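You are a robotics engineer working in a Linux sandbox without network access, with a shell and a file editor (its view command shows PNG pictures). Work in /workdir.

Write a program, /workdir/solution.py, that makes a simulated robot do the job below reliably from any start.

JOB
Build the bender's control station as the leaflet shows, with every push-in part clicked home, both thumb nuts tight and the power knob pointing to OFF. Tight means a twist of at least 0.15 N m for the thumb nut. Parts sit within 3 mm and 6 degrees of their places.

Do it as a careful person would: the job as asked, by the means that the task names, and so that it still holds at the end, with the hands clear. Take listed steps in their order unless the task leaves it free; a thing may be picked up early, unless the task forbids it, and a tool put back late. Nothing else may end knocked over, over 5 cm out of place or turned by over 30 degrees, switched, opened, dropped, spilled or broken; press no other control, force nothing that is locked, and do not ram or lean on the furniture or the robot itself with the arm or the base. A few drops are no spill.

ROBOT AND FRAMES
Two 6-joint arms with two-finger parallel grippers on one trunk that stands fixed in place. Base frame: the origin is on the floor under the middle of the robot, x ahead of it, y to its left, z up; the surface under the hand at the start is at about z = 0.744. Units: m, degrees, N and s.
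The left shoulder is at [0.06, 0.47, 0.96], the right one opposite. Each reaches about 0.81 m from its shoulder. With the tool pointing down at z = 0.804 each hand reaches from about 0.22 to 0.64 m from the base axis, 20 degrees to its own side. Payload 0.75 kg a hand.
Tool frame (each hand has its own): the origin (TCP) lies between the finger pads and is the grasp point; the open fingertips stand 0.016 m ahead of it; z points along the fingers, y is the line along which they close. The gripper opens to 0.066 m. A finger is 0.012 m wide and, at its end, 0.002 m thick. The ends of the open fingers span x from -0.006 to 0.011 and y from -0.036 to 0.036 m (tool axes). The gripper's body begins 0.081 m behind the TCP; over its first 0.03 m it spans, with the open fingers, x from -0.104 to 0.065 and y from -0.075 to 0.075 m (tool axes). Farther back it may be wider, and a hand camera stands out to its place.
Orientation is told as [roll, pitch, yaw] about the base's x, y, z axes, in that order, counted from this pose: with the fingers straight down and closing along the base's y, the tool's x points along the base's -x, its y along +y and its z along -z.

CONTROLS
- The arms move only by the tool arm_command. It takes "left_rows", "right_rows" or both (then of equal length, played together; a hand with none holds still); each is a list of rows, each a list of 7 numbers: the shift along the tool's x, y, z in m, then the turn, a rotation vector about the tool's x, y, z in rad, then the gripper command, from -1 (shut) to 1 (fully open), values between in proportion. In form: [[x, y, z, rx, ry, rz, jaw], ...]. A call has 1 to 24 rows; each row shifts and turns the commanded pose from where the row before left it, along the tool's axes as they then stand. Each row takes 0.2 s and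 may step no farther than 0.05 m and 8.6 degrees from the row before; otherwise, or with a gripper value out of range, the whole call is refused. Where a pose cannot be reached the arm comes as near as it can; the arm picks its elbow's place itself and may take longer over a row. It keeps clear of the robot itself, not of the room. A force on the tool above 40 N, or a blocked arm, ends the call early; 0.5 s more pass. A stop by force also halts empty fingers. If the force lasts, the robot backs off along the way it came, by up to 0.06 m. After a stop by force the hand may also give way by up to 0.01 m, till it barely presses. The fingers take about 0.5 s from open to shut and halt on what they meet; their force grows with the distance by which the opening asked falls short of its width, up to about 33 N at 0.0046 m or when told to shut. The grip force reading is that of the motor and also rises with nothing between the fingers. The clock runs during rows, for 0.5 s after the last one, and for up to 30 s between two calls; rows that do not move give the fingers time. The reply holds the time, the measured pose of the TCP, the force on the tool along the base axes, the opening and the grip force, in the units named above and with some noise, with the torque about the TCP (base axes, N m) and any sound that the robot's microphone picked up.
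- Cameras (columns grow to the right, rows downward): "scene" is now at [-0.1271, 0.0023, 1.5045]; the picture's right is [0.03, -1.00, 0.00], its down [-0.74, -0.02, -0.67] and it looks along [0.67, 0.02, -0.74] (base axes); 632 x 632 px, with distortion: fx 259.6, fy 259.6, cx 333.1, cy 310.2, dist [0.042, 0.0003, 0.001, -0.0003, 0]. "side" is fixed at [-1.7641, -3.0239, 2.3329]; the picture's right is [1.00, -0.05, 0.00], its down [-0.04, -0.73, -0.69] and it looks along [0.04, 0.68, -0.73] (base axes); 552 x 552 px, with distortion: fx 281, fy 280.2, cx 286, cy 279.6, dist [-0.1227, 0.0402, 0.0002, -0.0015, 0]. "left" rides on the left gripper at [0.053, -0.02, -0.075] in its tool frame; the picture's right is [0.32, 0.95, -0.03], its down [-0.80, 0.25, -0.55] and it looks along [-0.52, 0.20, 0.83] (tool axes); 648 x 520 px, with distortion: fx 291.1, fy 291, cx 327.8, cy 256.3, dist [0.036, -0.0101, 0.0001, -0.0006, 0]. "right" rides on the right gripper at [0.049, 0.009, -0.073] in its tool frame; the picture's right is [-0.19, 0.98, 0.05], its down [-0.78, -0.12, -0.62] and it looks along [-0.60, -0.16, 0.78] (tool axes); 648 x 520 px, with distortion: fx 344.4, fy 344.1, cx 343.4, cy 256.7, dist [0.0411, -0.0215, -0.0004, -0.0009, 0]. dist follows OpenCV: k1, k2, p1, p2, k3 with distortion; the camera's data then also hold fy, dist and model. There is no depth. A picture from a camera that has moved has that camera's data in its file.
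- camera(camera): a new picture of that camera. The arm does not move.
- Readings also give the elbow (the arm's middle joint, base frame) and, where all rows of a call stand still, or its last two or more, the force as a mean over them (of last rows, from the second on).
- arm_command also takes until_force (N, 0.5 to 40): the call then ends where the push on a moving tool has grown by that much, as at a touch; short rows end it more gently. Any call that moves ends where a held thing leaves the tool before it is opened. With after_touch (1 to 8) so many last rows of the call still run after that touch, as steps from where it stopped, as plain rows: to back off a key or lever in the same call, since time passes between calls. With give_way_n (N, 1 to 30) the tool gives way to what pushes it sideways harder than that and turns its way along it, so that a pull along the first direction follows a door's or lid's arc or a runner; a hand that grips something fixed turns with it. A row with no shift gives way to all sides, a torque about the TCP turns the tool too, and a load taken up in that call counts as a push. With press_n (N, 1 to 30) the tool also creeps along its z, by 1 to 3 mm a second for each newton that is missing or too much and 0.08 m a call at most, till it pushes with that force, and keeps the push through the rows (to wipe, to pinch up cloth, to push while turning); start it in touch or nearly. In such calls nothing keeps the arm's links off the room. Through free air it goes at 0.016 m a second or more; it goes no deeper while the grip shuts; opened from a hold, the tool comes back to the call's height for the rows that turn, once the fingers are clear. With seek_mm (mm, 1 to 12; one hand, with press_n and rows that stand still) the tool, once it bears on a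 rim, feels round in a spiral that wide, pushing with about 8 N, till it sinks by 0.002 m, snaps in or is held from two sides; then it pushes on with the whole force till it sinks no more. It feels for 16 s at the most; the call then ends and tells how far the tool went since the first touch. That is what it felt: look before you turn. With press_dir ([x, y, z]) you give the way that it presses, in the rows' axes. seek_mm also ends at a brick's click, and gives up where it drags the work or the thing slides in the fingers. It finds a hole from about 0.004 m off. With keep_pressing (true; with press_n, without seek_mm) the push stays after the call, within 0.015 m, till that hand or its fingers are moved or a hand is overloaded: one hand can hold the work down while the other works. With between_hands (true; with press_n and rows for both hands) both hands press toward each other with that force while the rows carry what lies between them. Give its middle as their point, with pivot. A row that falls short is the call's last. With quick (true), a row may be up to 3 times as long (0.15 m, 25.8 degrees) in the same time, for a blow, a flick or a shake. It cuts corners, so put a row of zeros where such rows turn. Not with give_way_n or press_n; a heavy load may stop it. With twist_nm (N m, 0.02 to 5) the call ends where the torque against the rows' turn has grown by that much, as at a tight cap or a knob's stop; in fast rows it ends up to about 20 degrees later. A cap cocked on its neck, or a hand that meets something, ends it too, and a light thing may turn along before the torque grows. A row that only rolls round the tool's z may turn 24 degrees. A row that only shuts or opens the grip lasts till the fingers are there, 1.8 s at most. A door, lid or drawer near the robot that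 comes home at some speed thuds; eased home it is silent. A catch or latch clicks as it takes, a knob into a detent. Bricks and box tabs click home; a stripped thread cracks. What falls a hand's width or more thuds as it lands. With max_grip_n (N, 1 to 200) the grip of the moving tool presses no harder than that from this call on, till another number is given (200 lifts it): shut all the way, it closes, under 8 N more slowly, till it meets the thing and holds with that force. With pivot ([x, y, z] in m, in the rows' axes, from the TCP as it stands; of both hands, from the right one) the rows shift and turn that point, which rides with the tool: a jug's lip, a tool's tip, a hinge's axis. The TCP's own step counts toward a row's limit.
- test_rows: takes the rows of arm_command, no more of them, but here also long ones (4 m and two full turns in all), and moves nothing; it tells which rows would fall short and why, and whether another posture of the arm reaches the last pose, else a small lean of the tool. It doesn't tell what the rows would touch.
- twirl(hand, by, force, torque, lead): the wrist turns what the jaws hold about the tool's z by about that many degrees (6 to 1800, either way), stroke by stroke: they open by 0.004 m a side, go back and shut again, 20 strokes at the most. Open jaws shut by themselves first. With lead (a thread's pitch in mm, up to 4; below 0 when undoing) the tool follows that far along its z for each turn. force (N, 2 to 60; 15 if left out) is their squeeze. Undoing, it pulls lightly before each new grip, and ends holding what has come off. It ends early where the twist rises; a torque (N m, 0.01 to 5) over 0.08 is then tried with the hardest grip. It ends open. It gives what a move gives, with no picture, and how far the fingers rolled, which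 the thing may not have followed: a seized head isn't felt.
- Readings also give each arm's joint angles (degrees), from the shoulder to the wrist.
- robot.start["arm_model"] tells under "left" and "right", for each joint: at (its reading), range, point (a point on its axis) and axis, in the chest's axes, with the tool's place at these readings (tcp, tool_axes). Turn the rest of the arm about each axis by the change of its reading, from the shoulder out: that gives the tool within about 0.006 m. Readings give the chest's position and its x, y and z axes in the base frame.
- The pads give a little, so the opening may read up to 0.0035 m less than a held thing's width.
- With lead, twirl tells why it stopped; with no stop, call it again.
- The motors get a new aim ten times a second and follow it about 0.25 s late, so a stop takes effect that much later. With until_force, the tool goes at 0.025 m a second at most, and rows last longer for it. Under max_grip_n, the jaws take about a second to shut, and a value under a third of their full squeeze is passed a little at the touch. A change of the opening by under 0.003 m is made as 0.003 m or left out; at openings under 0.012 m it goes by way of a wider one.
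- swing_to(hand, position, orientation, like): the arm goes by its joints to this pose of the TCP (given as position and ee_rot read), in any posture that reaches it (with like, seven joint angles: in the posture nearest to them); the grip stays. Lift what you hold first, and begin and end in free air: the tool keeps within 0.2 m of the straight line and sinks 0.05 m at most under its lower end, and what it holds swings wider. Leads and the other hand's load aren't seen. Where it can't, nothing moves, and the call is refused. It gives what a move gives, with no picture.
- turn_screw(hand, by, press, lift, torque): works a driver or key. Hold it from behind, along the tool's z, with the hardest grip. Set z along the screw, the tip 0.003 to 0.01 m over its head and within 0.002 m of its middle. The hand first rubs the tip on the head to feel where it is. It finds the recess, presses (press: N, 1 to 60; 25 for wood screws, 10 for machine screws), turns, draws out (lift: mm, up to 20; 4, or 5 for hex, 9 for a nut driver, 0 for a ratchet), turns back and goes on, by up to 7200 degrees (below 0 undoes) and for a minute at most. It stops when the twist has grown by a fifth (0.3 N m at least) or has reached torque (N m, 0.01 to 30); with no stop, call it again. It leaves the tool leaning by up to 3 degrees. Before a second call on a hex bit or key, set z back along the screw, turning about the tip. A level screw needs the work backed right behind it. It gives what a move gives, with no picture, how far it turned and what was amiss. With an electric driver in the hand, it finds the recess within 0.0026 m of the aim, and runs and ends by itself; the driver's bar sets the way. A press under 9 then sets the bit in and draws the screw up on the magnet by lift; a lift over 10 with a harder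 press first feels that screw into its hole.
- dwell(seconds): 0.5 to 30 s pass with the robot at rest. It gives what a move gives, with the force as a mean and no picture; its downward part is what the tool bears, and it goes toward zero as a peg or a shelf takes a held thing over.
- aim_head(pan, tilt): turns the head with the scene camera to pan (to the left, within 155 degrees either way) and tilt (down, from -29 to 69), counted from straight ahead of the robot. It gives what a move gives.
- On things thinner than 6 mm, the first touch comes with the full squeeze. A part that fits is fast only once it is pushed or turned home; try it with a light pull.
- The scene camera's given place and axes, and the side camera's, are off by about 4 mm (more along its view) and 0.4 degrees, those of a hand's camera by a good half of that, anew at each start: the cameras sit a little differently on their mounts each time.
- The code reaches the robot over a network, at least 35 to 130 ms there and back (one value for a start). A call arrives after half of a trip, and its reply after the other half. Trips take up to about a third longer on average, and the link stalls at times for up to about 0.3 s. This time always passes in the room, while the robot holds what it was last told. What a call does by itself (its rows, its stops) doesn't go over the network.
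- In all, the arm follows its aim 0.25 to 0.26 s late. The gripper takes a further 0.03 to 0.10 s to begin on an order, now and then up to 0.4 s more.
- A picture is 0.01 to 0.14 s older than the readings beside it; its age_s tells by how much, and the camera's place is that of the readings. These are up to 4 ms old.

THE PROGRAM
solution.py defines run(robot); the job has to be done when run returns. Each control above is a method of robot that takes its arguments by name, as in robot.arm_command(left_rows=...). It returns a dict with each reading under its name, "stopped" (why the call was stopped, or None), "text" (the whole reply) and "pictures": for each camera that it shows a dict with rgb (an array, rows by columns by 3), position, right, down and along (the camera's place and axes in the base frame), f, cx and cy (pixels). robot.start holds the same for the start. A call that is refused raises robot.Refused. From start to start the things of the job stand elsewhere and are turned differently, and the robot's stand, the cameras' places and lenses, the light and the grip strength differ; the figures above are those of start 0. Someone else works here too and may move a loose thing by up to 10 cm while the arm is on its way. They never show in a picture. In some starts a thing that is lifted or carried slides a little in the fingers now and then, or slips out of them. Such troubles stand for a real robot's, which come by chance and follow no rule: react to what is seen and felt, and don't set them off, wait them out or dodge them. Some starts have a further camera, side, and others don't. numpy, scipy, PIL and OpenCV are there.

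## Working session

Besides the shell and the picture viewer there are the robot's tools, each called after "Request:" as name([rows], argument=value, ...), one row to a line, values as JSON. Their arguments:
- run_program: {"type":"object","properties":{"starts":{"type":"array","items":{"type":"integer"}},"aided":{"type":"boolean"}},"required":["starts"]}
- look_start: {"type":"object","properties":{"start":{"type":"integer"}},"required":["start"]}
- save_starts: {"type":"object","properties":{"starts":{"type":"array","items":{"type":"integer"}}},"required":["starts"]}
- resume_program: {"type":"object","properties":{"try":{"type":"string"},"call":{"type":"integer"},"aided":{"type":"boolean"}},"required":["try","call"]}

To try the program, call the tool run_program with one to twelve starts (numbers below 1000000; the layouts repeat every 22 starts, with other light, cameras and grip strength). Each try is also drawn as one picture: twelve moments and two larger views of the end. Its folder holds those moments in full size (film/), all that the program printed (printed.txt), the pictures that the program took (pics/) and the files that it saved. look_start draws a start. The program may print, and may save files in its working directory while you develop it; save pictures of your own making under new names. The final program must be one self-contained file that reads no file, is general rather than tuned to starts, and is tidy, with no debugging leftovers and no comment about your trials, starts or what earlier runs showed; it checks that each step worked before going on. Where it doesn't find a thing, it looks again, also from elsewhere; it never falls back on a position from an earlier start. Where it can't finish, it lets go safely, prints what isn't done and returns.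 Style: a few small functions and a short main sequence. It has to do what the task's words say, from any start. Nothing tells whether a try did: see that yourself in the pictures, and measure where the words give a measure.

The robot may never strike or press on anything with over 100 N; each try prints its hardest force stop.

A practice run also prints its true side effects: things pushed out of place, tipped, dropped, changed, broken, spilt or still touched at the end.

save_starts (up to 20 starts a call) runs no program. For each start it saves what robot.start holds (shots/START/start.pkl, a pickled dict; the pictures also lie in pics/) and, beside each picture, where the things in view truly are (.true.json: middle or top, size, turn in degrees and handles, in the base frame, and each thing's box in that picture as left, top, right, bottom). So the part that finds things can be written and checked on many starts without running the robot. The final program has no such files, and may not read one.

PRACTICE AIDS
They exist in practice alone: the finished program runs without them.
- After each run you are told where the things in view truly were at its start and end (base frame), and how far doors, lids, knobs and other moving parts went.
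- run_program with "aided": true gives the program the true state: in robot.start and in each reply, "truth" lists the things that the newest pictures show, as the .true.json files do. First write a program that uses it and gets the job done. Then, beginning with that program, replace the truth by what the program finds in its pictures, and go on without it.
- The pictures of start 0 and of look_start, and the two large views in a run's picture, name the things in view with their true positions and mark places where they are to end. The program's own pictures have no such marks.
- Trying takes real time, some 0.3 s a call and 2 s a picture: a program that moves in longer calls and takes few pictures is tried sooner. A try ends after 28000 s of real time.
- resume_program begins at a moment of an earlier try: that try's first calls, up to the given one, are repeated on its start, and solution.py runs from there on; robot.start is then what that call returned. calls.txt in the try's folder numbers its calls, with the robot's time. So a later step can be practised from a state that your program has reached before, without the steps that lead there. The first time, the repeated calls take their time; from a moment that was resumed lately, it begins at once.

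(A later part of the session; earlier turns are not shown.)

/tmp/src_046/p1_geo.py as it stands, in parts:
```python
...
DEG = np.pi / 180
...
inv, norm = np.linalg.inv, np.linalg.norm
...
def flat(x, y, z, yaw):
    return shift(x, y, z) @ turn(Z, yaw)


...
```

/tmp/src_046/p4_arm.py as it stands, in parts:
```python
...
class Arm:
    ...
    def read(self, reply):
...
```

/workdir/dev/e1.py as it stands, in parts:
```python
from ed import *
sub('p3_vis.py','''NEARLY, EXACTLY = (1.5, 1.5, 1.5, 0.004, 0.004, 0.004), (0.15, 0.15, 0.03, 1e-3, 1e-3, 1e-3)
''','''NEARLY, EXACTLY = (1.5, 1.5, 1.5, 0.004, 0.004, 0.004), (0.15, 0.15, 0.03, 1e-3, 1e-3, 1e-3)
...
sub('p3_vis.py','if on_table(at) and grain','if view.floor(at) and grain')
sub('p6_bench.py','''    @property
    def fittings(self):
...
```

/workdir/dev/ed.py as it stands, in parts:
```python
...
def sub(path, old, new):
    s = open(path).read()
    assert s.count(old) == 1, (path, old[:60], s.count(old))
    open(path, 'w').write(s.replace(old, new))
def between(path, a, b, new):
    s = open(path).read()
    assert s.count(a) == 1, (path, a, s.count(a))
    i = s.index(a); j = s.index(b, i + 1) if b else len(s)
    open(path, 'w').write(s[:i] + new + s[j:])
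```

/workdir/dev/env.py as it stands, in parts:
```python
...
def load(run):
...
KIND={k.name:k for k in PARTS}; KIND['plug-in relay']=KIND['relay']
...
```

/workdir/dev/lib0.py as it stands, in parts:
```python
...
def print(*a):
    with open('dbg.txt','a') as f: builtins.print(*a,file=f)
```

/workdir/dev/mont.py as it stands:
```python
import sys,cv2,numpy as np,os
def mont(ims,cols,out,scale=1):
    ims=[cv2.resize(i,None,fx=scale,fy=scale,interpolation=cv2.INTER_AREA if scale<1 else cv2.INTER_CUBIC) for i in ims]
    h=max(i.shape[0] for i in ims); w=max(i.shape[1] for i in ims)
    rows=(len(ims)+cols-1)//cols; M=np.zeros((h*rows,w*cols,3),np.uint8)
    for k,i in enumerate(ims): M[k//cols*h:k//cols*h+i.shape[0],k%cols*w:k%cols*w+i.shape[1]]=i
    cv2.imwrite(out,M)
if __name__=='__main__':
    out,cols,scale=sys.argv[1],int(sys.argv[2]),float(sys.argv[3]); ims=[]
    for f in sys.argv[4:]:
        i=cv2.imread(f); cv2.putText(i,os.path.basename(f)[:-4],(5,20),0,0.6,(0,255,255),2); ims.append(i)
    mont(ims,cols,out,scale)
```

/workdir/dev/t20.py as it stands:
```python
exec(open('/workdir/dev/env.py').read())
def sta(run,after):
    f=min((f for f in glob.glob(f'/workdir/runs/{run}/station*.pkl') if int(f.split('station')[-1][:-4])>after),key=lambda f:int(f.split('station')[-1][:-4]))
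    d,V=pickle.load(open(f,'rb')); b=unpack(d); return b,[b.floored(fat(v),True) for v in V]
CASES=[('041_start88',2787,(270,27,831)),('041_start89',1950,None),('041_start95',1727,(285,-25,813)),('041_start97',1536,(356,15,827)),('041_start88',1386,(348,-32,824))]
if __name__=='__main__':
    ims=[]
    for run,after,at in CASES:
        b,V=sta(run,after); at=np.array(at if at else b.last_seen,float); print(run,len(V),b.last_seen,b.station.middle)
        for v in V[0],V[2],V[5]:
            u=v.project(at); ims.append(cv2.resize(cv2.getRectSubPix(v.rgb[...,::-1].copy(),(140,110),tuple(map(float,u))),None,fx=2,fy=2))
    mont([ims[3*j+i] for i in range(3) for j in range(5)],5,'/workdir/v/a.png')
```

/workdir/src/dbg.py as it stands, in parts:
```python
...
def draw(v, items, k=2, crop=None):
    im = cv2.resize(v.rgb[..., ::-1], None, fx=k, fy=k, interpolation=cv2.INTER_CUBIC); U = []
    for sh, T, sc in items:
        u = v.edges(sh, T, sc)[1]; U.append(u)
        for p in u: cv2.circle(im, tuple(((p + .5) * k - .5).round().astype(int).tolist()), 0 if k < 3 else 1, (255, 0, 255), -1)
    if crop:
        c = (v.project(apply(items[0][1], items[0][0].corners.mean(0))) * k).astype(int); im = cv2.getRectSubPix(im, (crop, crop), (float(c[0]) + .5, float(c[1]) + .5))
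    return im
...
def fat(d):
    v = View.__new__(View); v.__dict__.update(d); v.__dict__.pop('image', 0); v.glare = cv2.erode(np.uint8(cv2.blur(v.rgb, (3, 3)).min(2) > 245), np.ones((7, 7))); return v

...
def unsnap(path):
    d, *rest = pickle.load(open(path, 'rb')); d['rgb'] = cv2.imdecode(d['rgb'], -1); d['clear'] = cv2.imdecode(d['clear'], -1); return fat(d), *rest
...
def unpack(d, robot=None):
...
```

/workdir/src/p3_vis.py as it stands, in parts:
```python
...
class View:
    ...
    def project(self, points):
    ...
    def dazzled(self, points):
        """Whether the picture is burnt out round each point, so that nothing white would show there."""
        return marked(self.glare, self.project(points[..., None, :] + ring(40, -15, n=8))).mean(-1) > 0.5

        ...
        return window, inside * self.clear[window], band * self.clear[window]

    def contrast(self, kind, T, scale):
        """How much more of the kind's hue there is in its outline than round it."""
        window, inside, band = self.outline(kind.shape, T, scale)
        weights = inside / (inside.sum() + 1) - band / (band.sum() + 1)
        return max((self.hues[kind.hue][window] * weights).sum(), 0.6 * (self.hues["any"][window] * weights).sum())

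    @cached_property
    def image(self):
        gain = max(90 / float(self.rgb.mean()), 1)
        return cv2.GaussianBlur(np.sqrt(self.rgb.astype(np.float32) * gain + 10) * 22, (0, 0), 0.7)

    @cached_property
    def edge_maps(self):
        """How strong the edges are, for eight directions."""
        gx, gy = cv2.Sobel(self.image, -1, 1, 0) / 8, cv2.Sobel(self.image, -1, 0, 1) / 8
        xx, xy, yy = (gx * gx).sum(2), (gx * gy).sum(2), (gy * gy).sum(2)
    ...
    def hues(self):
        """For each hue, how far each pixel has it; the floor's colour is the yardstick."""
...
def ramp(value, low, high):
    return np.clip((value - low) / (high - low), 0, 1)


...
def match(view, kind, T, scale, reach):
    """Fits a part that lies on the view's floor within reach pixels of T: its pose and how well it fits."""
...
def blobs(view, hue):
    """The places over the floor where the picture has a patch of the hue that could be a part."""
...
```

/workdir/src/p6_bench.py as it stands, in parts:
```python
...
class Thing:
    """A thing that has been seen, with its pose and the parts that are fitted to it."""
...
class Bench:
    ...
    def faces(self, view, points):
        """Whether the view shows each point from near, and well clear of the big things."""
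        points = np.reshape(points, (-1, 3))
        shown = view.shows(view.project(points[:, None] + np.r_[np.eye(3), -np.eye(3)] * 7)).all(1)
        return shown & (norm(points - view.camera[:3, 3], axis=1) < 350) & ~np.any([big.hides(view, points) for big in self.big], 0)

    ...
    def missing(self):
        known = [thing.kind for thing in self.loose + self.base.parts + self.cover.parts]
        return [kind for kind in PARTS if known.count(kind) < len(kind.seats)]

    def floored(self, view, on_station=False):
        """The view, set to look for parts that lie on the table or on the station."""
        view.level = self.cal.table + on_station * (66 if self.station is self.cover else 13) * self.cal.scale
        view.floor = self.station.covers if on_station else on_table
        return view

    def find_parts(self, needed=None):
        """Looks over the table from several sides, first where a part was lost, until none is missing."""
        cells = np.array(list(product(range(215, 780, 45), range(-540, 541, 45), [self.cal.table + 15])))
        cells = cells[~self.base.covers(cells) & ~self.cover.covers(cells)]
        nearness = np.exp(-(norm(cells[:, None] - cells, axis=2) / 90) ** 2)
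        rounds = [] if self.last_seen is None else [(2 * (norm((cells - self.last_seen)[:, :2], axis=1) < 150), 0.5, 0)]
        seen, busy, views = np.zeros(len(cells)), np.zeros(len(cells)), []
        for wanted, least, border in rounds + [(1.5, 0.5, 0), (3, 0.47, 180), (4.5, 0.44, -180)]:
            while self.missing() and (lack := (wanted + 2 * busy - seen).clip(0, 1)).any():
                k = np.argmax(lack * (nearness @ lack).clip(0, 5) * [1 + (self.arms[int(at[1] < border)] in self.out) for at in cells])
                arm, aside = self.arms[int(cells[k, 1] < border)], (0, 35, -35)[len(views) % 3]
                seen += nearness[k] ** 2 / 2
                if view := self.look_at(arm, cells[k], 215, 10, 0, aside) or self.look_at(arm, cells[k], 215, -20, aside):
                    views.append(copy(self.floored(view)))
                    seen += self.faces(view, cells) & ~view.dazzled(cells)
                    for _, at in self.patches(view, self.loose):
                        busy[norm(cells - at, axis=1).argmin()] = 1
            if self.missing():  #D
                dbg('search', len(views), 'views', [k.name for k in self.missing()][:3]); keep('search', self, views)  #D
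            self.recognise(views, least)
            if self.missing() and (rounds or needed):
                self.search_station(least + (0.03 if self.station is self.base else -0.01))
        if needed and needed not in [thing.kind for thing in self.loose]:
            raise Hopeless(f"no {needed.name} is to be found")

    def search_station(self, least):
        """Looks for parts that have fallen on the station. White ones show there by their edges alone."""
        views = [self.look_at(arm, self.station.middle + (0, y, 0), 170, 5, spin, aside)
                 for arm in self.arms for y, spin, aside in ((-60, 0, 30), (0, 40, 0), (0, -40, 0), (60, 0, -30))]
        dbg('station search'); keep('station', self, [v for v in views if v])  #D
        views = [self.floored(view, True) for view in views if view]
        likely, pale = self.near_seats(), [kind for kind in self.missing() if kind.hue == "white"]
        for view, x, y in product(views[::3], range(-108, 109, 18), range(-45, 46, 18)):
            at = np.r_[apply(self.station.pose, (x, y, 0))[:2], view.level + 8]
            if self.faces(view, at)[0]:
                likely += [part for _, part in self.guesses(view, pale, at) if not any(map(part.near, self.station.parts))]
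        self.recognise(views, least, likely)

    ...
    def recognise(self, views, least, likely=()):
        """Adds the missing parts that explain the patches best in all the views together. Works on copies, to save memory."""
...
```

Request:
run_program(starts=[112,901,902,903,904,905,906,924,974,977])

```text
start 112: the program ran to its end; ended at 2867 s after 1719 calls; force stops 0; side effects: none; picture: runs/052_start112/film.png
truly, at the start (base frame, m): control station base middle [0.515, -0.081, 0.784], turned -113.0 degrees; control station cover middle [0.707, 0.171, 0.783], turned -99.0 degrees; plug-in relay middle [0.436, -0.454, 0.768], turned -175.0 degrees; plug-in relay middle [0.427, -0.327, 0.768], turned -9.0 degrees; fuse carrier middle [0.36, -0.117, 0.762], turned 59.0 degrees; fuse carrier middle [0.534, -0.37, 0.762], turned -94.0 degrees; fuse carrier middle [0.459, -0.387, 0.762], turned -94.0 degrees; green contact block middle [0.37, -0.289, 0.765], turned 71.0 degrees; green contact block middle [0.64, -0.305, 0.765], turned -41.0 degrees; red contact block middle [0.46, -0.271, 0.765], turned -105.0 degrees; green button cap middle [0.353, -0.422, 0.757], turned -119.0 degrees; black button cap middle [0.434, -0.495, 0.757], turned -113.0 degrees; stop button cap middle [0.571, -0.323, 0.762], turned -55.0 degrees; power knob middle [0.538, -0.433, 0.761], turned -75.0 degrees; pilot bulb middle [0.529, 0.138, 0.756], turned -88.0 degrees; lamp lens middle [0.467, 0.276, 0.758], turned -89.0 degrees
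truly, at the end (base frame, m): control station base middle [0.312, -0.003, 0.784], turned -89.0 degrees; control station cover middle [0.313, -0.003, 0.789], turned -89.0 degrees; green button cap middle [0.289, 0.021, 0.828], turned 150.0 degrees; black button cap middle [0.289, -0.028, 0.828], turned 100.0 degrees; stop button cap middle [0.29, -0.076, 0.833], turned 143.0 degrees; power knob middle [0.29, 0.069, 0.832], turned -89.0 degrees; lamp lens middle [0.349, -0.003, 0.832], turned 5.0 degrees; thumb nut middle [0.345, 0.105, 0.824], turned -84.0 degrees; thumb nut middle [0.348, -0.11, 0.824], turned 54.0 degrees
The control station is built.

start 901: the program ran to its end; ended at 2853 s after 1674 calls; force stops 0; side effects: none; picture: runs/052_start901/film.png
truly, at the start (base frame, m): control station base middle [0.501, 0.07, 0.767], turned -75.0 degrees; control station cover middle [0.546, 0.424, 0.766], turned -87.0 degrees; plug-in relay middle [0.542, -0.13, 0.752], turned -154.0 degrees; plug-in relay middle [0.535, -0.362, 0.752], turned 29.0 degrees; fuse carrier middle [0.38, -0.278, 0.747], turned -57.0 degrees; fuse carrier middle [0.38, -0.027, 0.747], turned -89.0 degrees; fuse carrier middle [0.548, -0.171, 0.747], turned -86.0 degrees; green contact block middle [0.405, 0.47, 0.749], turned 84.0 degrees; green contact block middle [0.603, -0.159, 0.749], turned 128.0 degrees; red contact block middle [0.417, -0.111, 0.749], turned -52.0 degrees; green button cap middle [0.402, -0.182, 0.742], turned -72.0 degrees; black button cap middle [0.577, -0.272, 0.742], turned -78.0 degrees; stop button cap middle [0.579, -0.085, 0.747], turned -35.0 degrees; power knob middle [0.637, -0.233, 0.746], turned -111.0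 degrees; pilot bulb middle [0.249, 0.353, 0.741], turned -103.0 degrees; lamp lens middle [0.546, -0.21, 0.743], turned -90.0 degrees
truly, at the end (base frame, m): control station base middle [0.299, 0.003, 0.767], turned -86.0 degrees; control station cover middle [0.299, 0.002, 0.771], turned -86.0 degrees; green button cap middle [0.277, 0.023, 0.806], turned 92.0 degrees; black button cap middle [0.279, -0.021, 0.806], turned 135.0 degrees; stop button cap middle [0.282, -0.065, 0.811], turned -161.0 degrees; power knob middle [0.275, 0.067, 0.81], turned -87.0 degrees; lamp lens middle [0.332, 0.005, 0.81], turned 63.0 degrees; thumb nut middle [0.324, 0.102, 0.803], turned 81.0 degrees; thumb nut middle [0.337, -0.093, 0.803], turned -81.0 degrees
The control station is built.

start 902: the program ran to its end; ended at 12411 s after 7185 calls; force stops 0; side effects: none; picture: runs/052_start902/film.png
truly, at the start (base frame, m): control station base middle [0.535, 0.02, 0.782], turned -100.0 degrees; control station cover middle [0.572, 0.31, 0.781], turned -77.0 degrees; plug-in relay middle [0.423, -0.074, 0.766], turned 150.0 degrees; plug-in relay middle [0.51, -0.259, 0.766], turned 177.0 degrees; fuse carrier middle [0.555, -0.175, 0.761], turned -172.0 degrees; fuse carrier middle [0.51, -0.219, 0.761], turned -66.0 degrees; fuse carrier middle [0.557, -0.279, 0.761], turned -58.0 degrees; green contact block middle [0.575, -0.219, 0.764], turned 93.0 degrees; green contact block middle [0.626, -0.146, 0.764], turned -6.0 degrees; red contact block middle [0.343, -0.209, 0.764], turned -94.0 degrees; green button cap middle [0.388, -0.387, 0.756], turned -99.0 degrees; black button cap middle [0.373, 0.239, 0.756], turned -118.0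 degrees; stop button cap middle [0.515, -0.318, 0.761], turned -78.0 degrees; power knob middle [0.352, 0.365, 0.76], turned -80.0 degrees; pilot bulb middle [0.292, 0.3, 0.755], turned -44.0 degrees; lamp lens middle [0.583, -0.344, 0.757], turned -76.0 degrees
truly, at the end (base frame, m): control station base middle [0.324, -0.033, 0.782], turned -85.0 degrees; control station cover middle [0.572, 0.31, 0.781], turned -77.0 degrees; plug-in relay middle [0.354, -0.012, 0.778], turned -85.0 degrees; plug-in relay middle [0.35, 0.031, 0.778], turned 95.0 degrees; fuse carrier middle [0.555, -0.175, 0.761], turned -172.0 degrees; fuse carrier middle [0.51, -0.219, 0.761], turned -66.0 degrees; fuse carrier middle [0.557, -0.279, 0.761], turned -58.0 degrees; green contact block middle [0.575, -0.219, 0.764], turned 93.0 degrees; green contact block middle [0.626, -0.146, 0.764], turned -6.0 degrees; red contact block middle [0.343, -0.209, 0.764], turned -94.0 degrees; green button cap middle [0.388, -0.387, 0.756], turned -99.0 degrees; black button cap middle [0.373, 0.239, 0.756], turned -118.0 degrees; stop button cap middle [0.515, -0.318, 0.761], turned -78.0 degrees; power knob middle [0.352, 0.365, 0.76], turned -80.0 degrees; pilot bulb middle [0.292, 0.3, 0.755], turned -44.0 degrees; lamp lens middle [0.583, -0.344, 0.757], turned -76.0 degrees
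Stopped, as the fuse carrier is not where it was. Not done: fuse carrier, fuse carrier, fuse carrier, green contact block, green contact block, red contact block, cover, thumb nut, thumb nut, pilot bulb, lamp lens, power knob, green button cap, black button cap, stop button cap

start 903: the program ran to its end; ended at 2570 s after 1463 calls; force stops 0; side effects: none; picture: runs/052_start903/film.png
truly, at the start (base frame, m): control station base middle [0.448, 0.147, 0.78], turned -79.0 degrees; control station cover middle [0.508, 0.462, 0.778], turned -87.0 degrees; plug-in relay middle [0.552, -0.142, 0.763], turned -60.0 degrees; plug-in relay middle [0.623, -0.101, 0.763], turned -89.0 degrees; fuse carrier middle [0.533, -0.055, 0.757], turned -53.0 degrees; fuse carrier middle [0.415, -0.032, 0.757], turned 108.0 degrees; fuse carrier middle [0.703, -0.219, 0.757], turned 5.0 degrees; green contact block middle [0.572, -0.086, 0.761], turned 105.0 degrees; green contact block middle [0.638, -0.184, 0.761], turned 35.0 degrees; red contact block middle [0.372, -0.07, 0.761], turned -106.0 degrees; green button cap middle [0.47, -0.203, 0.752], turned -64.0 degrees; black button cap middle [0.518, -0.111, 0.752], turned -89.0 degrees; stop button cap middle [0.435, -0.095, 0.757], turned -64.0 degrees; power knob middle [0.57, 0.009, 0.756], turned -100.0 degrees; pilot bulb middle [0.374, 0.375, 0.752], turned -71.0 degrees; lamp lens middle [0.249, 0.48, 0.753], turned -86.0 degrees
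truly, at the end (base frame, m): control station base middle [0.321, 0.036, 0.78], turned -81.0 degrees; control station cover middle [0.322, 0.035, 0.785], turned -81.0 degrees; green button cap middle [0.294, 0.055, 0.823], turned 140.0 degrees; black button cap middle [0.302, 0.007, 0.823], turned 12.0 degrees; stop button cap middle [0.31, -0.041, 0.829], turned 109.0 degrees; power knob middle [0.288, 0.103, 0.828], turned -81.0 degrees; lamp lens middle [0.358, 0.041, 0.828], turned -94.0 degrees; thumb nut middle [0.338, 0.148, 0.82], turned -109.0 degrees; thumb nut middle [0.373, -0.065, 0.82], turned 0.0 degrees
The control station is built.

start 904: the program ran to its end; ended at 4845 s after 2700 calls; force stops 0; side effects: none; picture: runs/052_start904/film.png
truly, at the start (base frame, m): control station base middle [0.515, -0.081, 0.784], turned -113.0 degrees; control station cover middle [0.707, 0.171, 0.783], turned -99.0 degrees; plug-in relay middle [0.436, -0.454, 0.768], turned -175.0 degrees; plug-in relay middle [0.427, -0.327, 0.768], turned -9.0 degrees; fuse carrier middle [0.36, -0.117, 0.762], turned 59.0 degrees; fuse carrier middle [0.534, -0.37, 0.762], turned -94.0 degrees; fuse carrier middle [0.459, -0.387, 0.762], turned -94.0 degrees; green contact block middle [0.37, -0.289, 0.765], turned 71.0 degrees; green contact block middle [0.64, -0.305, 0.765], turned -41.0 degrees; red contact block middle [0.46, -0.271, 0.765], turned -105.0 degrees; green button cap middle [0.353, -0.422, 0.757], turned -119.0 degrees; black button cap middle [0.434, -0.495, 0.757], turned -113.0 degrees; stop button cap middle [0.571, -0.323, 0.762], turned -55.0 degrees; power knob middle [0.538, -0.433, 0.761], turned -75.0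 degrees; pilot bulb middle [0.529, 0.138, 0.756], turned -88.0 degrees; lamp lens middle [0.467, 0.276, 0.758], turned -89.0 degrees
truly, at the end (base frame, m): control station base middle [0.308, 0.001, 0.784], turned -88.0 degrees; control station cover middle [0.308, 0.001, 0.789], turned -88.0 degrees; green button cap middle [0.353, -0.422, 0.757], turned -119.0 degrees; black button cap middle [0.434, -0.495, 0.757], turned -113.0 degrees; stop button cap middle [0.571, -0.323, 0.762], turned -55.0 degrees; power knob middle [0.538, -0.433, 0.761], turned -75.0 degrees; lamp lens middle [0.467, 0.276, 0.758], turned -89.0 degrees; thumb nut middle [0.346, -0.105, 0.824], turned 15.0 degrees; thumb nut middle [0.338, 0.11, 0.824], turned -100.0 degrees
Stopped, as no pilot bulb is to be found. Not done: pilot bulb, lamp lens, power knob, green button cap, black button cap, stop button cap

start 905: the program ran to its end; ended at 2322 s after 1355 calls; force stops 0; side effects: none; picture: runs/052_start905/film.png
truly, at the start (base frame, m): control station base middle [0.526, 0.007, 0.78], turned -73.0 degrees; control station cover middle [0.602, 0.304, 0.779], turned -112.0 degrees; plug-in relay middle [0.56, -0.178, 0.764], turned -109.0 degrees; plug-in relay middle [0.513, -0.287, 0.764], turned 24.0 degrees; fuse carrier middle [0.608, -0.273, 0.758], turned 175.0 degrees; fuse carrier middle [0.6, -0.224, 0.758], turned -107.0 degrees; fuse carrier middle [0.66, -0.251, 0.758], turned 179.0 degrees; green contact block middle [0.338, -0.122, 0.762], turned -113.0 degrees; green contact block middle [0.379, -0.208, 0.762], turned -102.0 degrees; red contact block middle [0.396, -0.316, 0.762], turned -81.0 degrees; green button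 cap middle [0.403, 0.331, 0.753], turned -88.0 degrees; black button cap middle [0.464, 0.248, 0.753], turned -90.0 degrees; stop button cap middle [0.596, -0.37, 0.758], turned -118.0 degrees; power knob middle [0.635, -0.181, 0.757], turned -80.0 degrees; pilot bulb middle [0.515, -0.359, 0.753], turned -80.0 degrees; lamp lens middle [0.393, -0.14, 0.754], turned -99.0 degrees
truly, at the end (base frame, m): control station base middle [0.301, -0.005, 0.78], turned -80.0 degrees; control station cover middle [0.301, -0.005, 0.785], turned -80.0 degrees; green button cap middle [0.274, 0.014, 0.823], turned 176.0 degrees; black button cap middle [0.282, -0.033, 0.823], turned 69.0 degrees; stop button cap middle [0.291, -0.079, 0.828], turned 44.0 degrees; power knob middle [0.267, 0.061, 0.827], turned -80.0 degrees; lamp lens middle [0.336, 0.001, 0.827], turned 103.0 degrees; thumb nut middle [0.316, 0.104, 0.819], turned 169.0 degrees; thumb nut middle [0.353, -0.103, 0.819], turned -109.0 degrees
The control station is built.

start 906: the program ran to its end; ended at 2339 s after 1399 calls; force stops 0; side effects: none; picture: runs/052_start906/film.png
truly, at the start (base frame, m): control station base middle [0.472, 0.18, 0.785], turned -69.0 degrees; control station cover middle [0.583, 0.371, 0.784], turned -83.0 degrees; plug-in relay middle [0.673, 0.154, 0.769], turned -97.0 degrees; plug-in relay middle [0.636, 0.01, 0.769], turned -80.0 degrees; fuse carrier middle [0.539, -0.038, 0.763], turned -98.0 degrees; fuse carrier middle [0.382, 0.313, 0.763], turned 66.0 degrees; fuse carrier middle [0.45, 0.516, 0.763], turned 146.0 degrees; green contact block middle [0.389, -0.106, 0.766], turned -57.0 degrees; green contact block middle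 [0.477, -0.099, 0.766], turned -72.0 degrees; red contact block middle [0.391, -0.012, 0.766], turned -95.0 degrees; green button cap middle [0.493, -0.138, 0.758], turned -30.0 degrees; black button cap middle [0.714, -0.189, 0.758], turned -85.0 degrees; stop button cap middle [0.459, -0.215, 0.763], turned -98.0 degrees; power knob middle [0.593, -0.115, 0.762], turned -56.0 degrees; lamp lens middle [0.624, -0.066, 0.759], turned -89.0 degrees; thumb nut middle [0.332, 0.307, 0.755], turned -72.0 degrees
truly, at the end (base frame, m): control station base middle [0.32, 0.006, 0.785], turned -85.0 degrees; control station cover middle [0.32, 0.006, 0.79], turned -85.0 degrees; green button cap middle [0.296, 0.028, 0.827], turned -9.0 degrees; black button cap middle [0.3, -0.019, 0.827], turned 25.0 degrees; stop button cap middle [0.303, -0.065, 0.832], turned 56.0 degrees; power knob middle [0.294, 0.074, 0.831], turned -84.0 degrees; lamp lens middle [0.356, 0.009, 0.831], turned 5.0 degrees; thumb nut middle [0.345, 0.112, 0.823], turned 120.0 degrees; thumb nut middle [0.362, -0.094, 0.823], turned -156.0 degrees
The control station is built.

start 924: the program ran to its end; ended at 2370 s after 1336 calls; force stops 0; side effects: none; picture: runs/052_start924/film.png
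truly, at the start (base frame, m): control station base middle [0.535, 0.02, 0.782], turned -100.0 degrees; control station cover middle [0.572, 0.311, 0.781], turned -77.0 degrees; plug-in relay middle [0.423, -0.074, 0.766], turned 150.0 degrees; plug-in relay middle [0.51, -0.258, 0.766], turned 177.0 degrees; fuse carrier middle [0.555, -0.175, 0.761], turned -172.0 degrees; fuse carrier middle [0.511, -0.219, 0.761], turned -66.0 degrees; fuse carrier middle [0.557, -0.279, 0.761], turned -58.0 degrees; green contact block middle [0.575, -0.219, 0.764], turned 93.0 degrees; green contact block middle [0.626, -0.146, 0.764], turned -6.0 degrees; red contact block middle [0.343, -0.209, 0.764], turned -94.0 degrees; green button cap middle [0.388, -0.387, 0.756], turned -99.0 degrees; black button cap middle [0.373, 0.239, 0.756], turned -118.0 degrees; stop button cap middle [0.515, -0.317, 0.761], turned -78.0 degrees; power knob middle [0.352, 0.365, 0.76], turned -80.0 degrees; pilot bulb middle [0.292, 0.3, 0.755], turned -44.0 degrees; lamp lens middle [0.584, -0.344, 0.757], turned -76.0 degrees
truly, at the end (base frame, m): control station base middle [0.326, -0.037, 0.782], turned -86.0 degrees; control station cover middle [0.327, -0.037, 0.787], turned -86.0 degrees; green button cap middle [0.303, -0.016, 0.823], turned -34.0 degrees; black button cap middle [0.306, -0.062, 0.823], turned 19.0 degrees; stop button cap middle [0.309, -0.108, 0.828], turned -107.0 degrees; power knob middle [0.301, 0.03, 0.827], turned -88.0 degrees; lamp lens middle [0.361, -0.035, 0.827], turned -163.0 degrees; thumb nut middle [0.352, 0.067, 0.82], turned 39.0 degrees; thumb nut middle [0.366, -0.137, 0.82], turned 40.0 degrees
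The control station is built.

start 974: the program ran to its end; ended at 2452 s after 1424 calls; force stops 0; side effects: none; picture: runs/052_start974/film.png
truly, at the start (base frame, m): control station base middle [0.455, -0.076, 0.785], turned -108.0 degrees; control station cover middle [0.666, 0.202, 0.784], turned -97.0 degrees; plug-in relay middle [0.619, -0.266, 0.771], turned -136.0 degrees; plug-in relay middle [0.428, -0.289, 0.771], turned 130.0 degrees; fuse carrier middle [0.497, 0.289, 0.765], turned -46.0 degrees; fuse carrier middle [0.494, -0.3, 0.765], turned -122.0 degrees; fuse carrier middle [0.366, -0.267, 0.765], turned 122.0 degrees; green contact block middle [0.481, -0.343, 0.768], turned 78.0 degrees; green contact block middle [0.616, -0.36, 0.768], turned 140.0 degrees; red contact block middle [0.563, -0.225, 0.768], turned -81.0 degrees; green button cap middle [0.255, -0.426, 0.761], turned -77.0 degrees; black button cap middle [0.543, -0.474, 0.761], turned -78.0 degrees; stop button cap middle [0.622, -0.416, 0.765], turned -69.0 degrees; power knob middle [0.525, -0.392, 0.764], turned -107.0 degrees; pilot bulb middle [0.418, 0.114, 0.76], turned -88.0 degrees; lamp lens middle [0.514, -0.26, 0.761], turned -66.0 degrees
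truly, at the end (base frame, m): control station base middle [0.309, -0.036, 0.785], turned -89.0 degrees; control station cover middle [0.309, -0.036, 0.79], turned -89.0 degrees; green button cap middle [0.287, -0.015, 0.824], turned -59.0 degrees; black button cap middle [0.288, -0.059, 0.824], turned 60.0 degrees; stop button cap middle [0.289, -0.102, 0.829], turned 128.0 degrees; power knob middle [0.288, 0.028, 0.828], turned -88.0 degrees; lamp lens middle [0.342, -0.036, 0.828], turned -169.0 degrees; thumb nut middle [0.342, -0.132, 0.821], turned 126.0 degrees; thumb nut middle [0.337, 0.061, 0.821], turned -155.0 degrees
The control station is built.

start 977: the program ran to its end; ended at 2492 s after 1471 calls; force stops 0; side effects: none; picture: runs/052_start977/film.png
truly, at the start (base frame, m): control station base middle [0.561, 0.054, 0.783], turned -73.0 degrees; control station cover middle [0.645, 0.352, 0.782], turned -77.0 degrees; plug-in relay middle [0.609, -0.097, 0.768], turned -85.0 degrees; plug-in relay middle [0.488, -0.1, 0.768], turned 159.0 degrees; fuse carrier middle [0.336, -0.03, 0.763], turned 107.0 degrees; fuse carrier middle [0.681, -0.195, 0.763], turned -38.0 degrees; fuse carrier middle [0.527, -0.23, 0.763], turned -122.0 degrees; green contact block middle [0.52, -0.152, 0.766], turned 113.0 degrees; green contact block middle [0.559, -0.116, 0.766], turned -65.0 degrees; red contact block middle [0.404, -0.201, 0.766], turned -133.0 degrees; green button cap middle [0.43, 0.3, 0.758], turned -69.0 degrees; black button cap middle [0.477, -0.265, 0.758], turned -119.0 degrees; stop button cap middle [0.698, -0.352, 0.763], turned -85.0 degrees; power knob middle [0.6, -0.238, 0.762], turned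 -137.0 degrees; pilot bulb middle [0.394, 0.347, 0.757], turned -93.0 degrees; lamp lens middle [0.345, 0.116, 0.759], turned -90.0 degrees
truly, at the end (base frame, m): control station base middle [0.313, -0.006, 0.783], turned -86.0 degrees; control station cover middle [0.313, -0.006, 0.788], turned -86.0 degrees; green button cap middle [0.29, 0.014, 0.822], turned -125.0 degrees; black button cap middle [0.293, -0.03, 0.822], turned 51.0 degrees; stop button cap middle [0.296, -0.074, 0.827], turned -2.0 degrees; power knob middle [0.288, 0.058, 0.826], turned -86.0 degrees; lamp lens middle [0.346, -0.004, 0.826], turned 126.0 degrees; thumb nut middle [0.337, 0.094, 0.819], turned -36.0 degrees; thumb nut middle [0.351, -0.101, 0.819], turned 45.0 degrees
The control station is built.
```

```bash
cd /workdir/dev; rm -rf ../runs/*/pics; grep "fuse" ../runs/052_start902/dbg.txt | grep "cand\|check" | cut -c1-80 | head -14; grep "cand.*bulb" ../runs/052_start{904,112}/dbg.txt; cat > t40.py <<'E'
exec(open('/workdir/dev/env.py').read())
import copy as _c,re; copy=_c.copy
ims=[]
for run,nm in ('052_start902','fuse'),('052_start112','bulb'):
  for f in sorted(glob.glob(f'/workdir/runs/{run}/e*_[chw]*.pkl')):
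    v,kind,guess,T,sc=unsnap(f)
    if nm in kind and len(ims)<(6 if nm=='fuse' else 12): ims.append(draw(v,[(KIND[kind].shape,T,sc)],1.3,200))
ims+=[ims[0]*0]*(12-len(ims))
num=lambda p:int(re.findall(r'(\d+)\.pkl',p)[0])
for run,at in ('052_start902',(555,-177,761)),('052_start904',(529,135,757)):
    d,V=pickle.load(open(sorted(glob.glob(f'/workdir/runs/{run}/search*.pkl'),key=num)[2],'rb')); b=unpack(d); V=[fat(v) for v in V]; V=[v for v in V if b.faces(v,at)[0]]; print([v.side[0] for v in V])
    for v in (V*6)[::max(len(V)//6,1)][:6]: ims.append(cv2.resize(cv2.getRectSubPix(v.rgb[...,::-1].copy(),(133,133),tuple(map(float,v.project(np.array(at,float))))),(200,200)))
mont(ims,6,'/tmp/m.png')
E
python3 t40.py
```

```text
[492]   cand 0.46 fuse carrier [551.  14. 772.] tilt 7 8 True
[492]   cand 0.45 fuse carrier [555. -29. 768.] tilt 13 8 True
[492]   cand 0.44 fuse carrier [559.  -2. 769.] tilt 16 8 True
[492]   cand 0.43 fuse carrier [546. -12. 771.] tilt 11 8 True
[768]   cand 0.48 fuse carrier [551.  15. 772.] tilt 6 8 True
[768]   cand 0.46 fuse carrier [554. -29. 769.] tilt 16 8 True
[768]   cand 0.46 fuse carrier [554. -28. 769.] tilt 16 8 True
[768]   cand 0.46 fuse carrier [530.  -9. 769.] tilt 12 8 True
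[768]   cand 0.44 fuse carrier [546. -12. 772.] tilt 10 8 True
[768]   cand 0.43 fuse carrier [546. -39. 773.] tilt 4 7 True
[768]   cand 0.42 fuse carrier [555. -27. 772.] tilt 15 8 True
[1008]   cand 0.46 fuse carrier [ 558. -173.  762.] tilt 0 7 True
[1034]   cand 0.46 fuse carrier [530.  -8. 769.] tilt 13 8 True
[1034]   cand 0.45 fuse carrier [556.  -2. 771.] tilt 33 8 True
../runs/052_start904/dbg.txt:[490]   cand 0.51 pilot bulb [528. 133. 758.] tilt 0 3 True
../runs/052_start904/dbg.txt:[2329]   cand 0.43 pilot bulb [530. 134. 758.] tilt 0 4 True
../runs/052_start904/dbg.txt:[2507]   cand 0.43 pilot bulb [530. 134. 758.] tilt 0 4 True
../runs/052_start112/dbg.txt:[451]   cand 0.56 pilot bulb [530. 135. 758.] tilt 0 1 True
../runs/052_start112/dbg.txt:[1484]   cand 0.69 pilot bulb [529. 135. 758.] tilt 0 5 True
['r', 'r', 'r', 'r', 'r', 'r', 'r', 'r', 'r', 'r', 'r', 'r', 'r', 'r', 'r', 'r', 'r', 'r', 'r', 'r', 'r', 'l', 'l', 'l']
['l', 'l', 'l', 'l', 'l', 'l', 'l', 'l', 'l', 'l', 'l', 'l', 'l']
```

View /tmp/m.png

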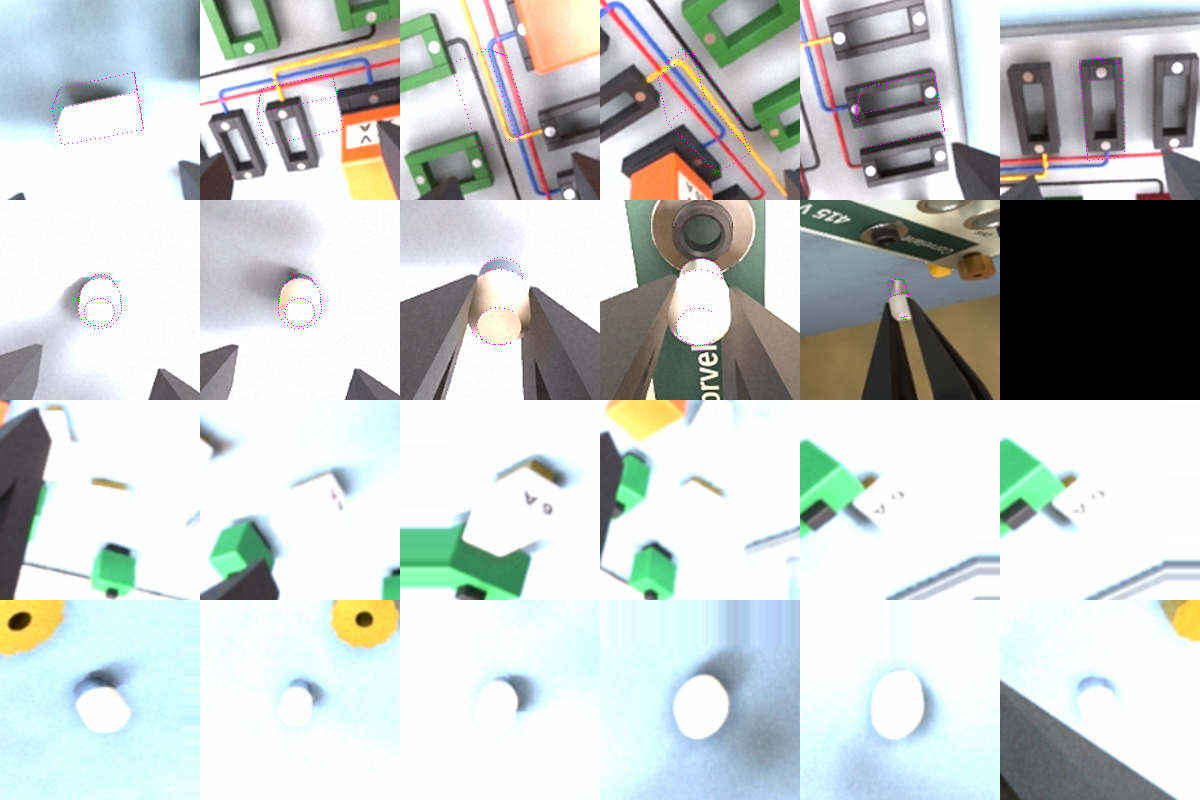

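```bash
cd /workdir/dev; cat > e.py <<'E'
from ed import *
between('p3_vis.py','        gain = max(90','    @cached_property\n    def edge_maps','''        """The picture, brightened if it is dark, and with its highlights stretched if it is overexposed."""
        levels, usual = np.arange(256), np.percentile(self.rgb[::8, ::8], 60)
        curve = 22 * np.sqrt(levels * max(100 / (usual + 1), 1) + 10) + 80 * ramp(usual, 215, 240) * ramp(levels, 205, 255) ** 2
        return cv2.GaussianBlur(np.float32(curve)[self.rgb], (0, 0), 0.7)

''')
sub('p6_bench.py','self.search_station(least + (0.03 if self.station is self.base else -0.01))','self.search_station()')
sub('p6_bench.py','def search_station(self, least):','def search_station(self):')
sub('p6_bench.py','self.recognise(views, least, likely)','self.recognise(views, 0.52 if self.station is self.base else 0.47, likely)')
E
python3 e.py; cat > t44.py <<'E'
__name__='x'; exec(open('/workdir/dev/t20.py').read())
import copy as _c,re; copy=_c.copy
num=lambda p:int(re.findall(r'(\d+)\.pkl',p)[0])
for run in sys.argv[1:]:
  for f in sorted(glob.glob(f'/workdir/runs/{run}/search*.pkl'),key=num)[:1]:
    L=[]; dbg=lambda *a:L.append(a)
    d,V=pickle.load(open(f,'rb')); b=unpack(d); V=[b.floored(fat(v)) for v in V]; b.recognise(V,.5); print(run,*[a[0][7:]+' '+a[1][-9:]+str(a[2][:2])+('' if a[5] else 'X') for a in L],'MISSING',[k.name for k in b.missing()])
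E
(python3 t44.py 052_start902 052_start112 & python3 t44.py 052_start904 052_start901; wait)
```

```text
052_start904 0.79 thumb nut[454. 217.] 0.79 thumb nut[425.  73.] 0.78 utton cap[ 571. -327.] 0.78 lamp lens[468. 273.] 0.77 relay[ 428. -331.] 0.77 e carrier[ 460. -391.] 0.76 act block[ 641. -309.] 0.75 relay[ 438. -459.] 0.74 utton cap[ 354. -426.] 0.74 act block[ 370. -293.] 0.73 e carrier[ 362. -122.] 0.72 act block[ 461. -276.] 0.72 e carrier[ 536. -374.] 0.68 ower knob[ 539. -437.] 0.63 utton cap[ 435. -499.] 0.43 e carrier[ 372. -105.]X MISSING ['pilot bulb']
052_start901 0.79 utton cap[585. -80.] 0.76 act block[407. 472.] 0.75 act block[ 424. -108.] 0.74 lamp lens[ 556. -207.] 0.73 act block[ 611. -155.] 0.73 thumb nut[389. 236.] 0.73 thumb nut[443. 285.] 0.70 e carrier[387. -25.] 0.69 utton cap[ 410. -179.] 0.69 relay[ 550. -127.] 0.68 utton cap[ 586. -269.] 0.68 relay[ 544. -360.] 0.67 e carrier[ 388. -275.] 0.67 e carrier[ 556. -167.] 0.67 ilot bulb[253. 355.] 0.61 ower knob[ 645. -230.] MISSING []
052_start902 0.83 utton cap[ 516. -316.] 0.81 utton cap[ 389. -386.] 0.81 thumb nut[ 568. -398.] 0.80 lamp lens[ 586. -342.] 0.78 act block[ 627. -143.] 0.77 act block[ 577. -217.] 0.76 act block[ 344. -209.] 0.71 thumb nut[322. 138.] 0.68 ilot bulb[292. 299.] 0.67 relay[ 513. -257.] 0.63 utton cap[373. 240.] 0.63 relay[424. -72.] 0.60 ower knob[350. 366.] 0.47 lamp lens[437. -60.]X 0.47 lamp lens[436. -59.]X MISSING ['fuse carrier']
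052_start112 0.87 lamp lens[467. 274.] 0.85 thumb nut[454. 218.] 0.84 thumb nut[424.  76.] 0.78 relay[ 438. -458.] 0.75 act block[ 641. -308.] 0.75 act block[ 461. -275.] 0.74 act block[ 370. -293.] 0.74 relay[ 428. -330.] 0.73 e carrier[ 460. -390.] 0.72 utton cap[ 354. -426.] 0.71 utton cap[ 571. -327.] 0.71 e carrier[ 361. -121.] 0.70 e carrier[ 536. -373.] 0.69 utton cap[ 435. -499.] 0.62 ower knob[ 539. -436.] 0.58 ilot bulb[530. 135.] 0.47 e carrier[ 374. -107.]X 0.42 e carrier[277. 276.]X MISSING []
```

```bash
cd /workdir/dev; cat > t40.py <<'E'
exec(open('/workdir/dev/env.py').read())
import copy as _c,re; copy=_c.copy
ims=[]
num=lambda p:int(re.findall(r'(\d+)\.pkl',p)[0])
for run,at,kind,yaw in ('052_start902',(558,-277),'fuse carrier',-58),('052_start904',(529,134),'pilot bulb',0):
    d,V=pickle.load(open(sorted(glob.glob(f'/workdir/runs/{run}/search*.pkl'),key=num)[1],'rb')); b=unpack(d); t=Thing(KIND[kind],flat(*at,b.cal.table,yaw*DEG),b.cal.scale); at=t.middle
    V=[b.floored(fat(v)) for v in V]; V=[v for v in V if b.faces(v,at)[0]]; H=[]
    for v in V:
        T,s=match(v,t.kind,t.pose,t.scale,5); print(v.side[0],'%.2f %.2f'%(s,v.contrast(t.kind,T,t.scale)),int(v.dazzled(at)),sum(norm(p-at)<20 for p in blobs(v,'white')),end='; ')
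    print()
    for v in (V*8)[::max(len(V)//8,1)][:8]:
        c=tuple(map(float,v.project(at))); ims.append(cv2.getRectSubPix(v.rgb[...,::-1].copy(),(150,150),c)); H.append(cv2.getRectSubPix(np.uint8(np.dstack([v.hues['white']*255]*3)),(150,150),c))
    ims+=H
mont(ims,8,'/tmp/m.png')
E
python3 t40.py
```

```text
r 0.28 0.01 0 0; r 0.21 0.08 0 0; r 0.27 0.00 1 0; r 0.22 0.08 0 0; r 0.30 0.01 1 0; r 0.28 0.02 0 0; r 0.27 -0.00 0 0; r 0.29 0.01 0 0; r 0.31 0.01 0 0; r 0.29 0.00 1 0; r 0.31 0.00 1 0; r 0.22 0.02 0 0; r 0.28 -0.00 0 0; r 0.30 0.00 1 0; r 0.25 0.01 1 0; r 0.32 0.00 1 0; r 0.18 0.02 0 0; r 0.26 0.01 0 0; r 0.26 0.00 1 0; r 0.24 -0.02 1 0; r 0.28 0.00 0 0; r 0.27 0.01 0 0; r 0.30 0.01 1 0; r 0.31 0.00 1 0; r 0.21 0.01 0 0; 
l 0.27 0.02 0 0; l 0.28 0.02 1 0; l 0.29 0.02 1 0; l 0.29 0.02 1 0; l 0.30 0.03 1 0; l 0.29 0.00 1 0; l 0.29 0.00 1 0; l 0.28 0.00 1 0; l 0.30 0.00 1 0; l 0.29 0.00 1 0; l 0.30 0.00 1 0; r 0.77 0.73 0 1; r 0.72 0.69 0 1; 
```

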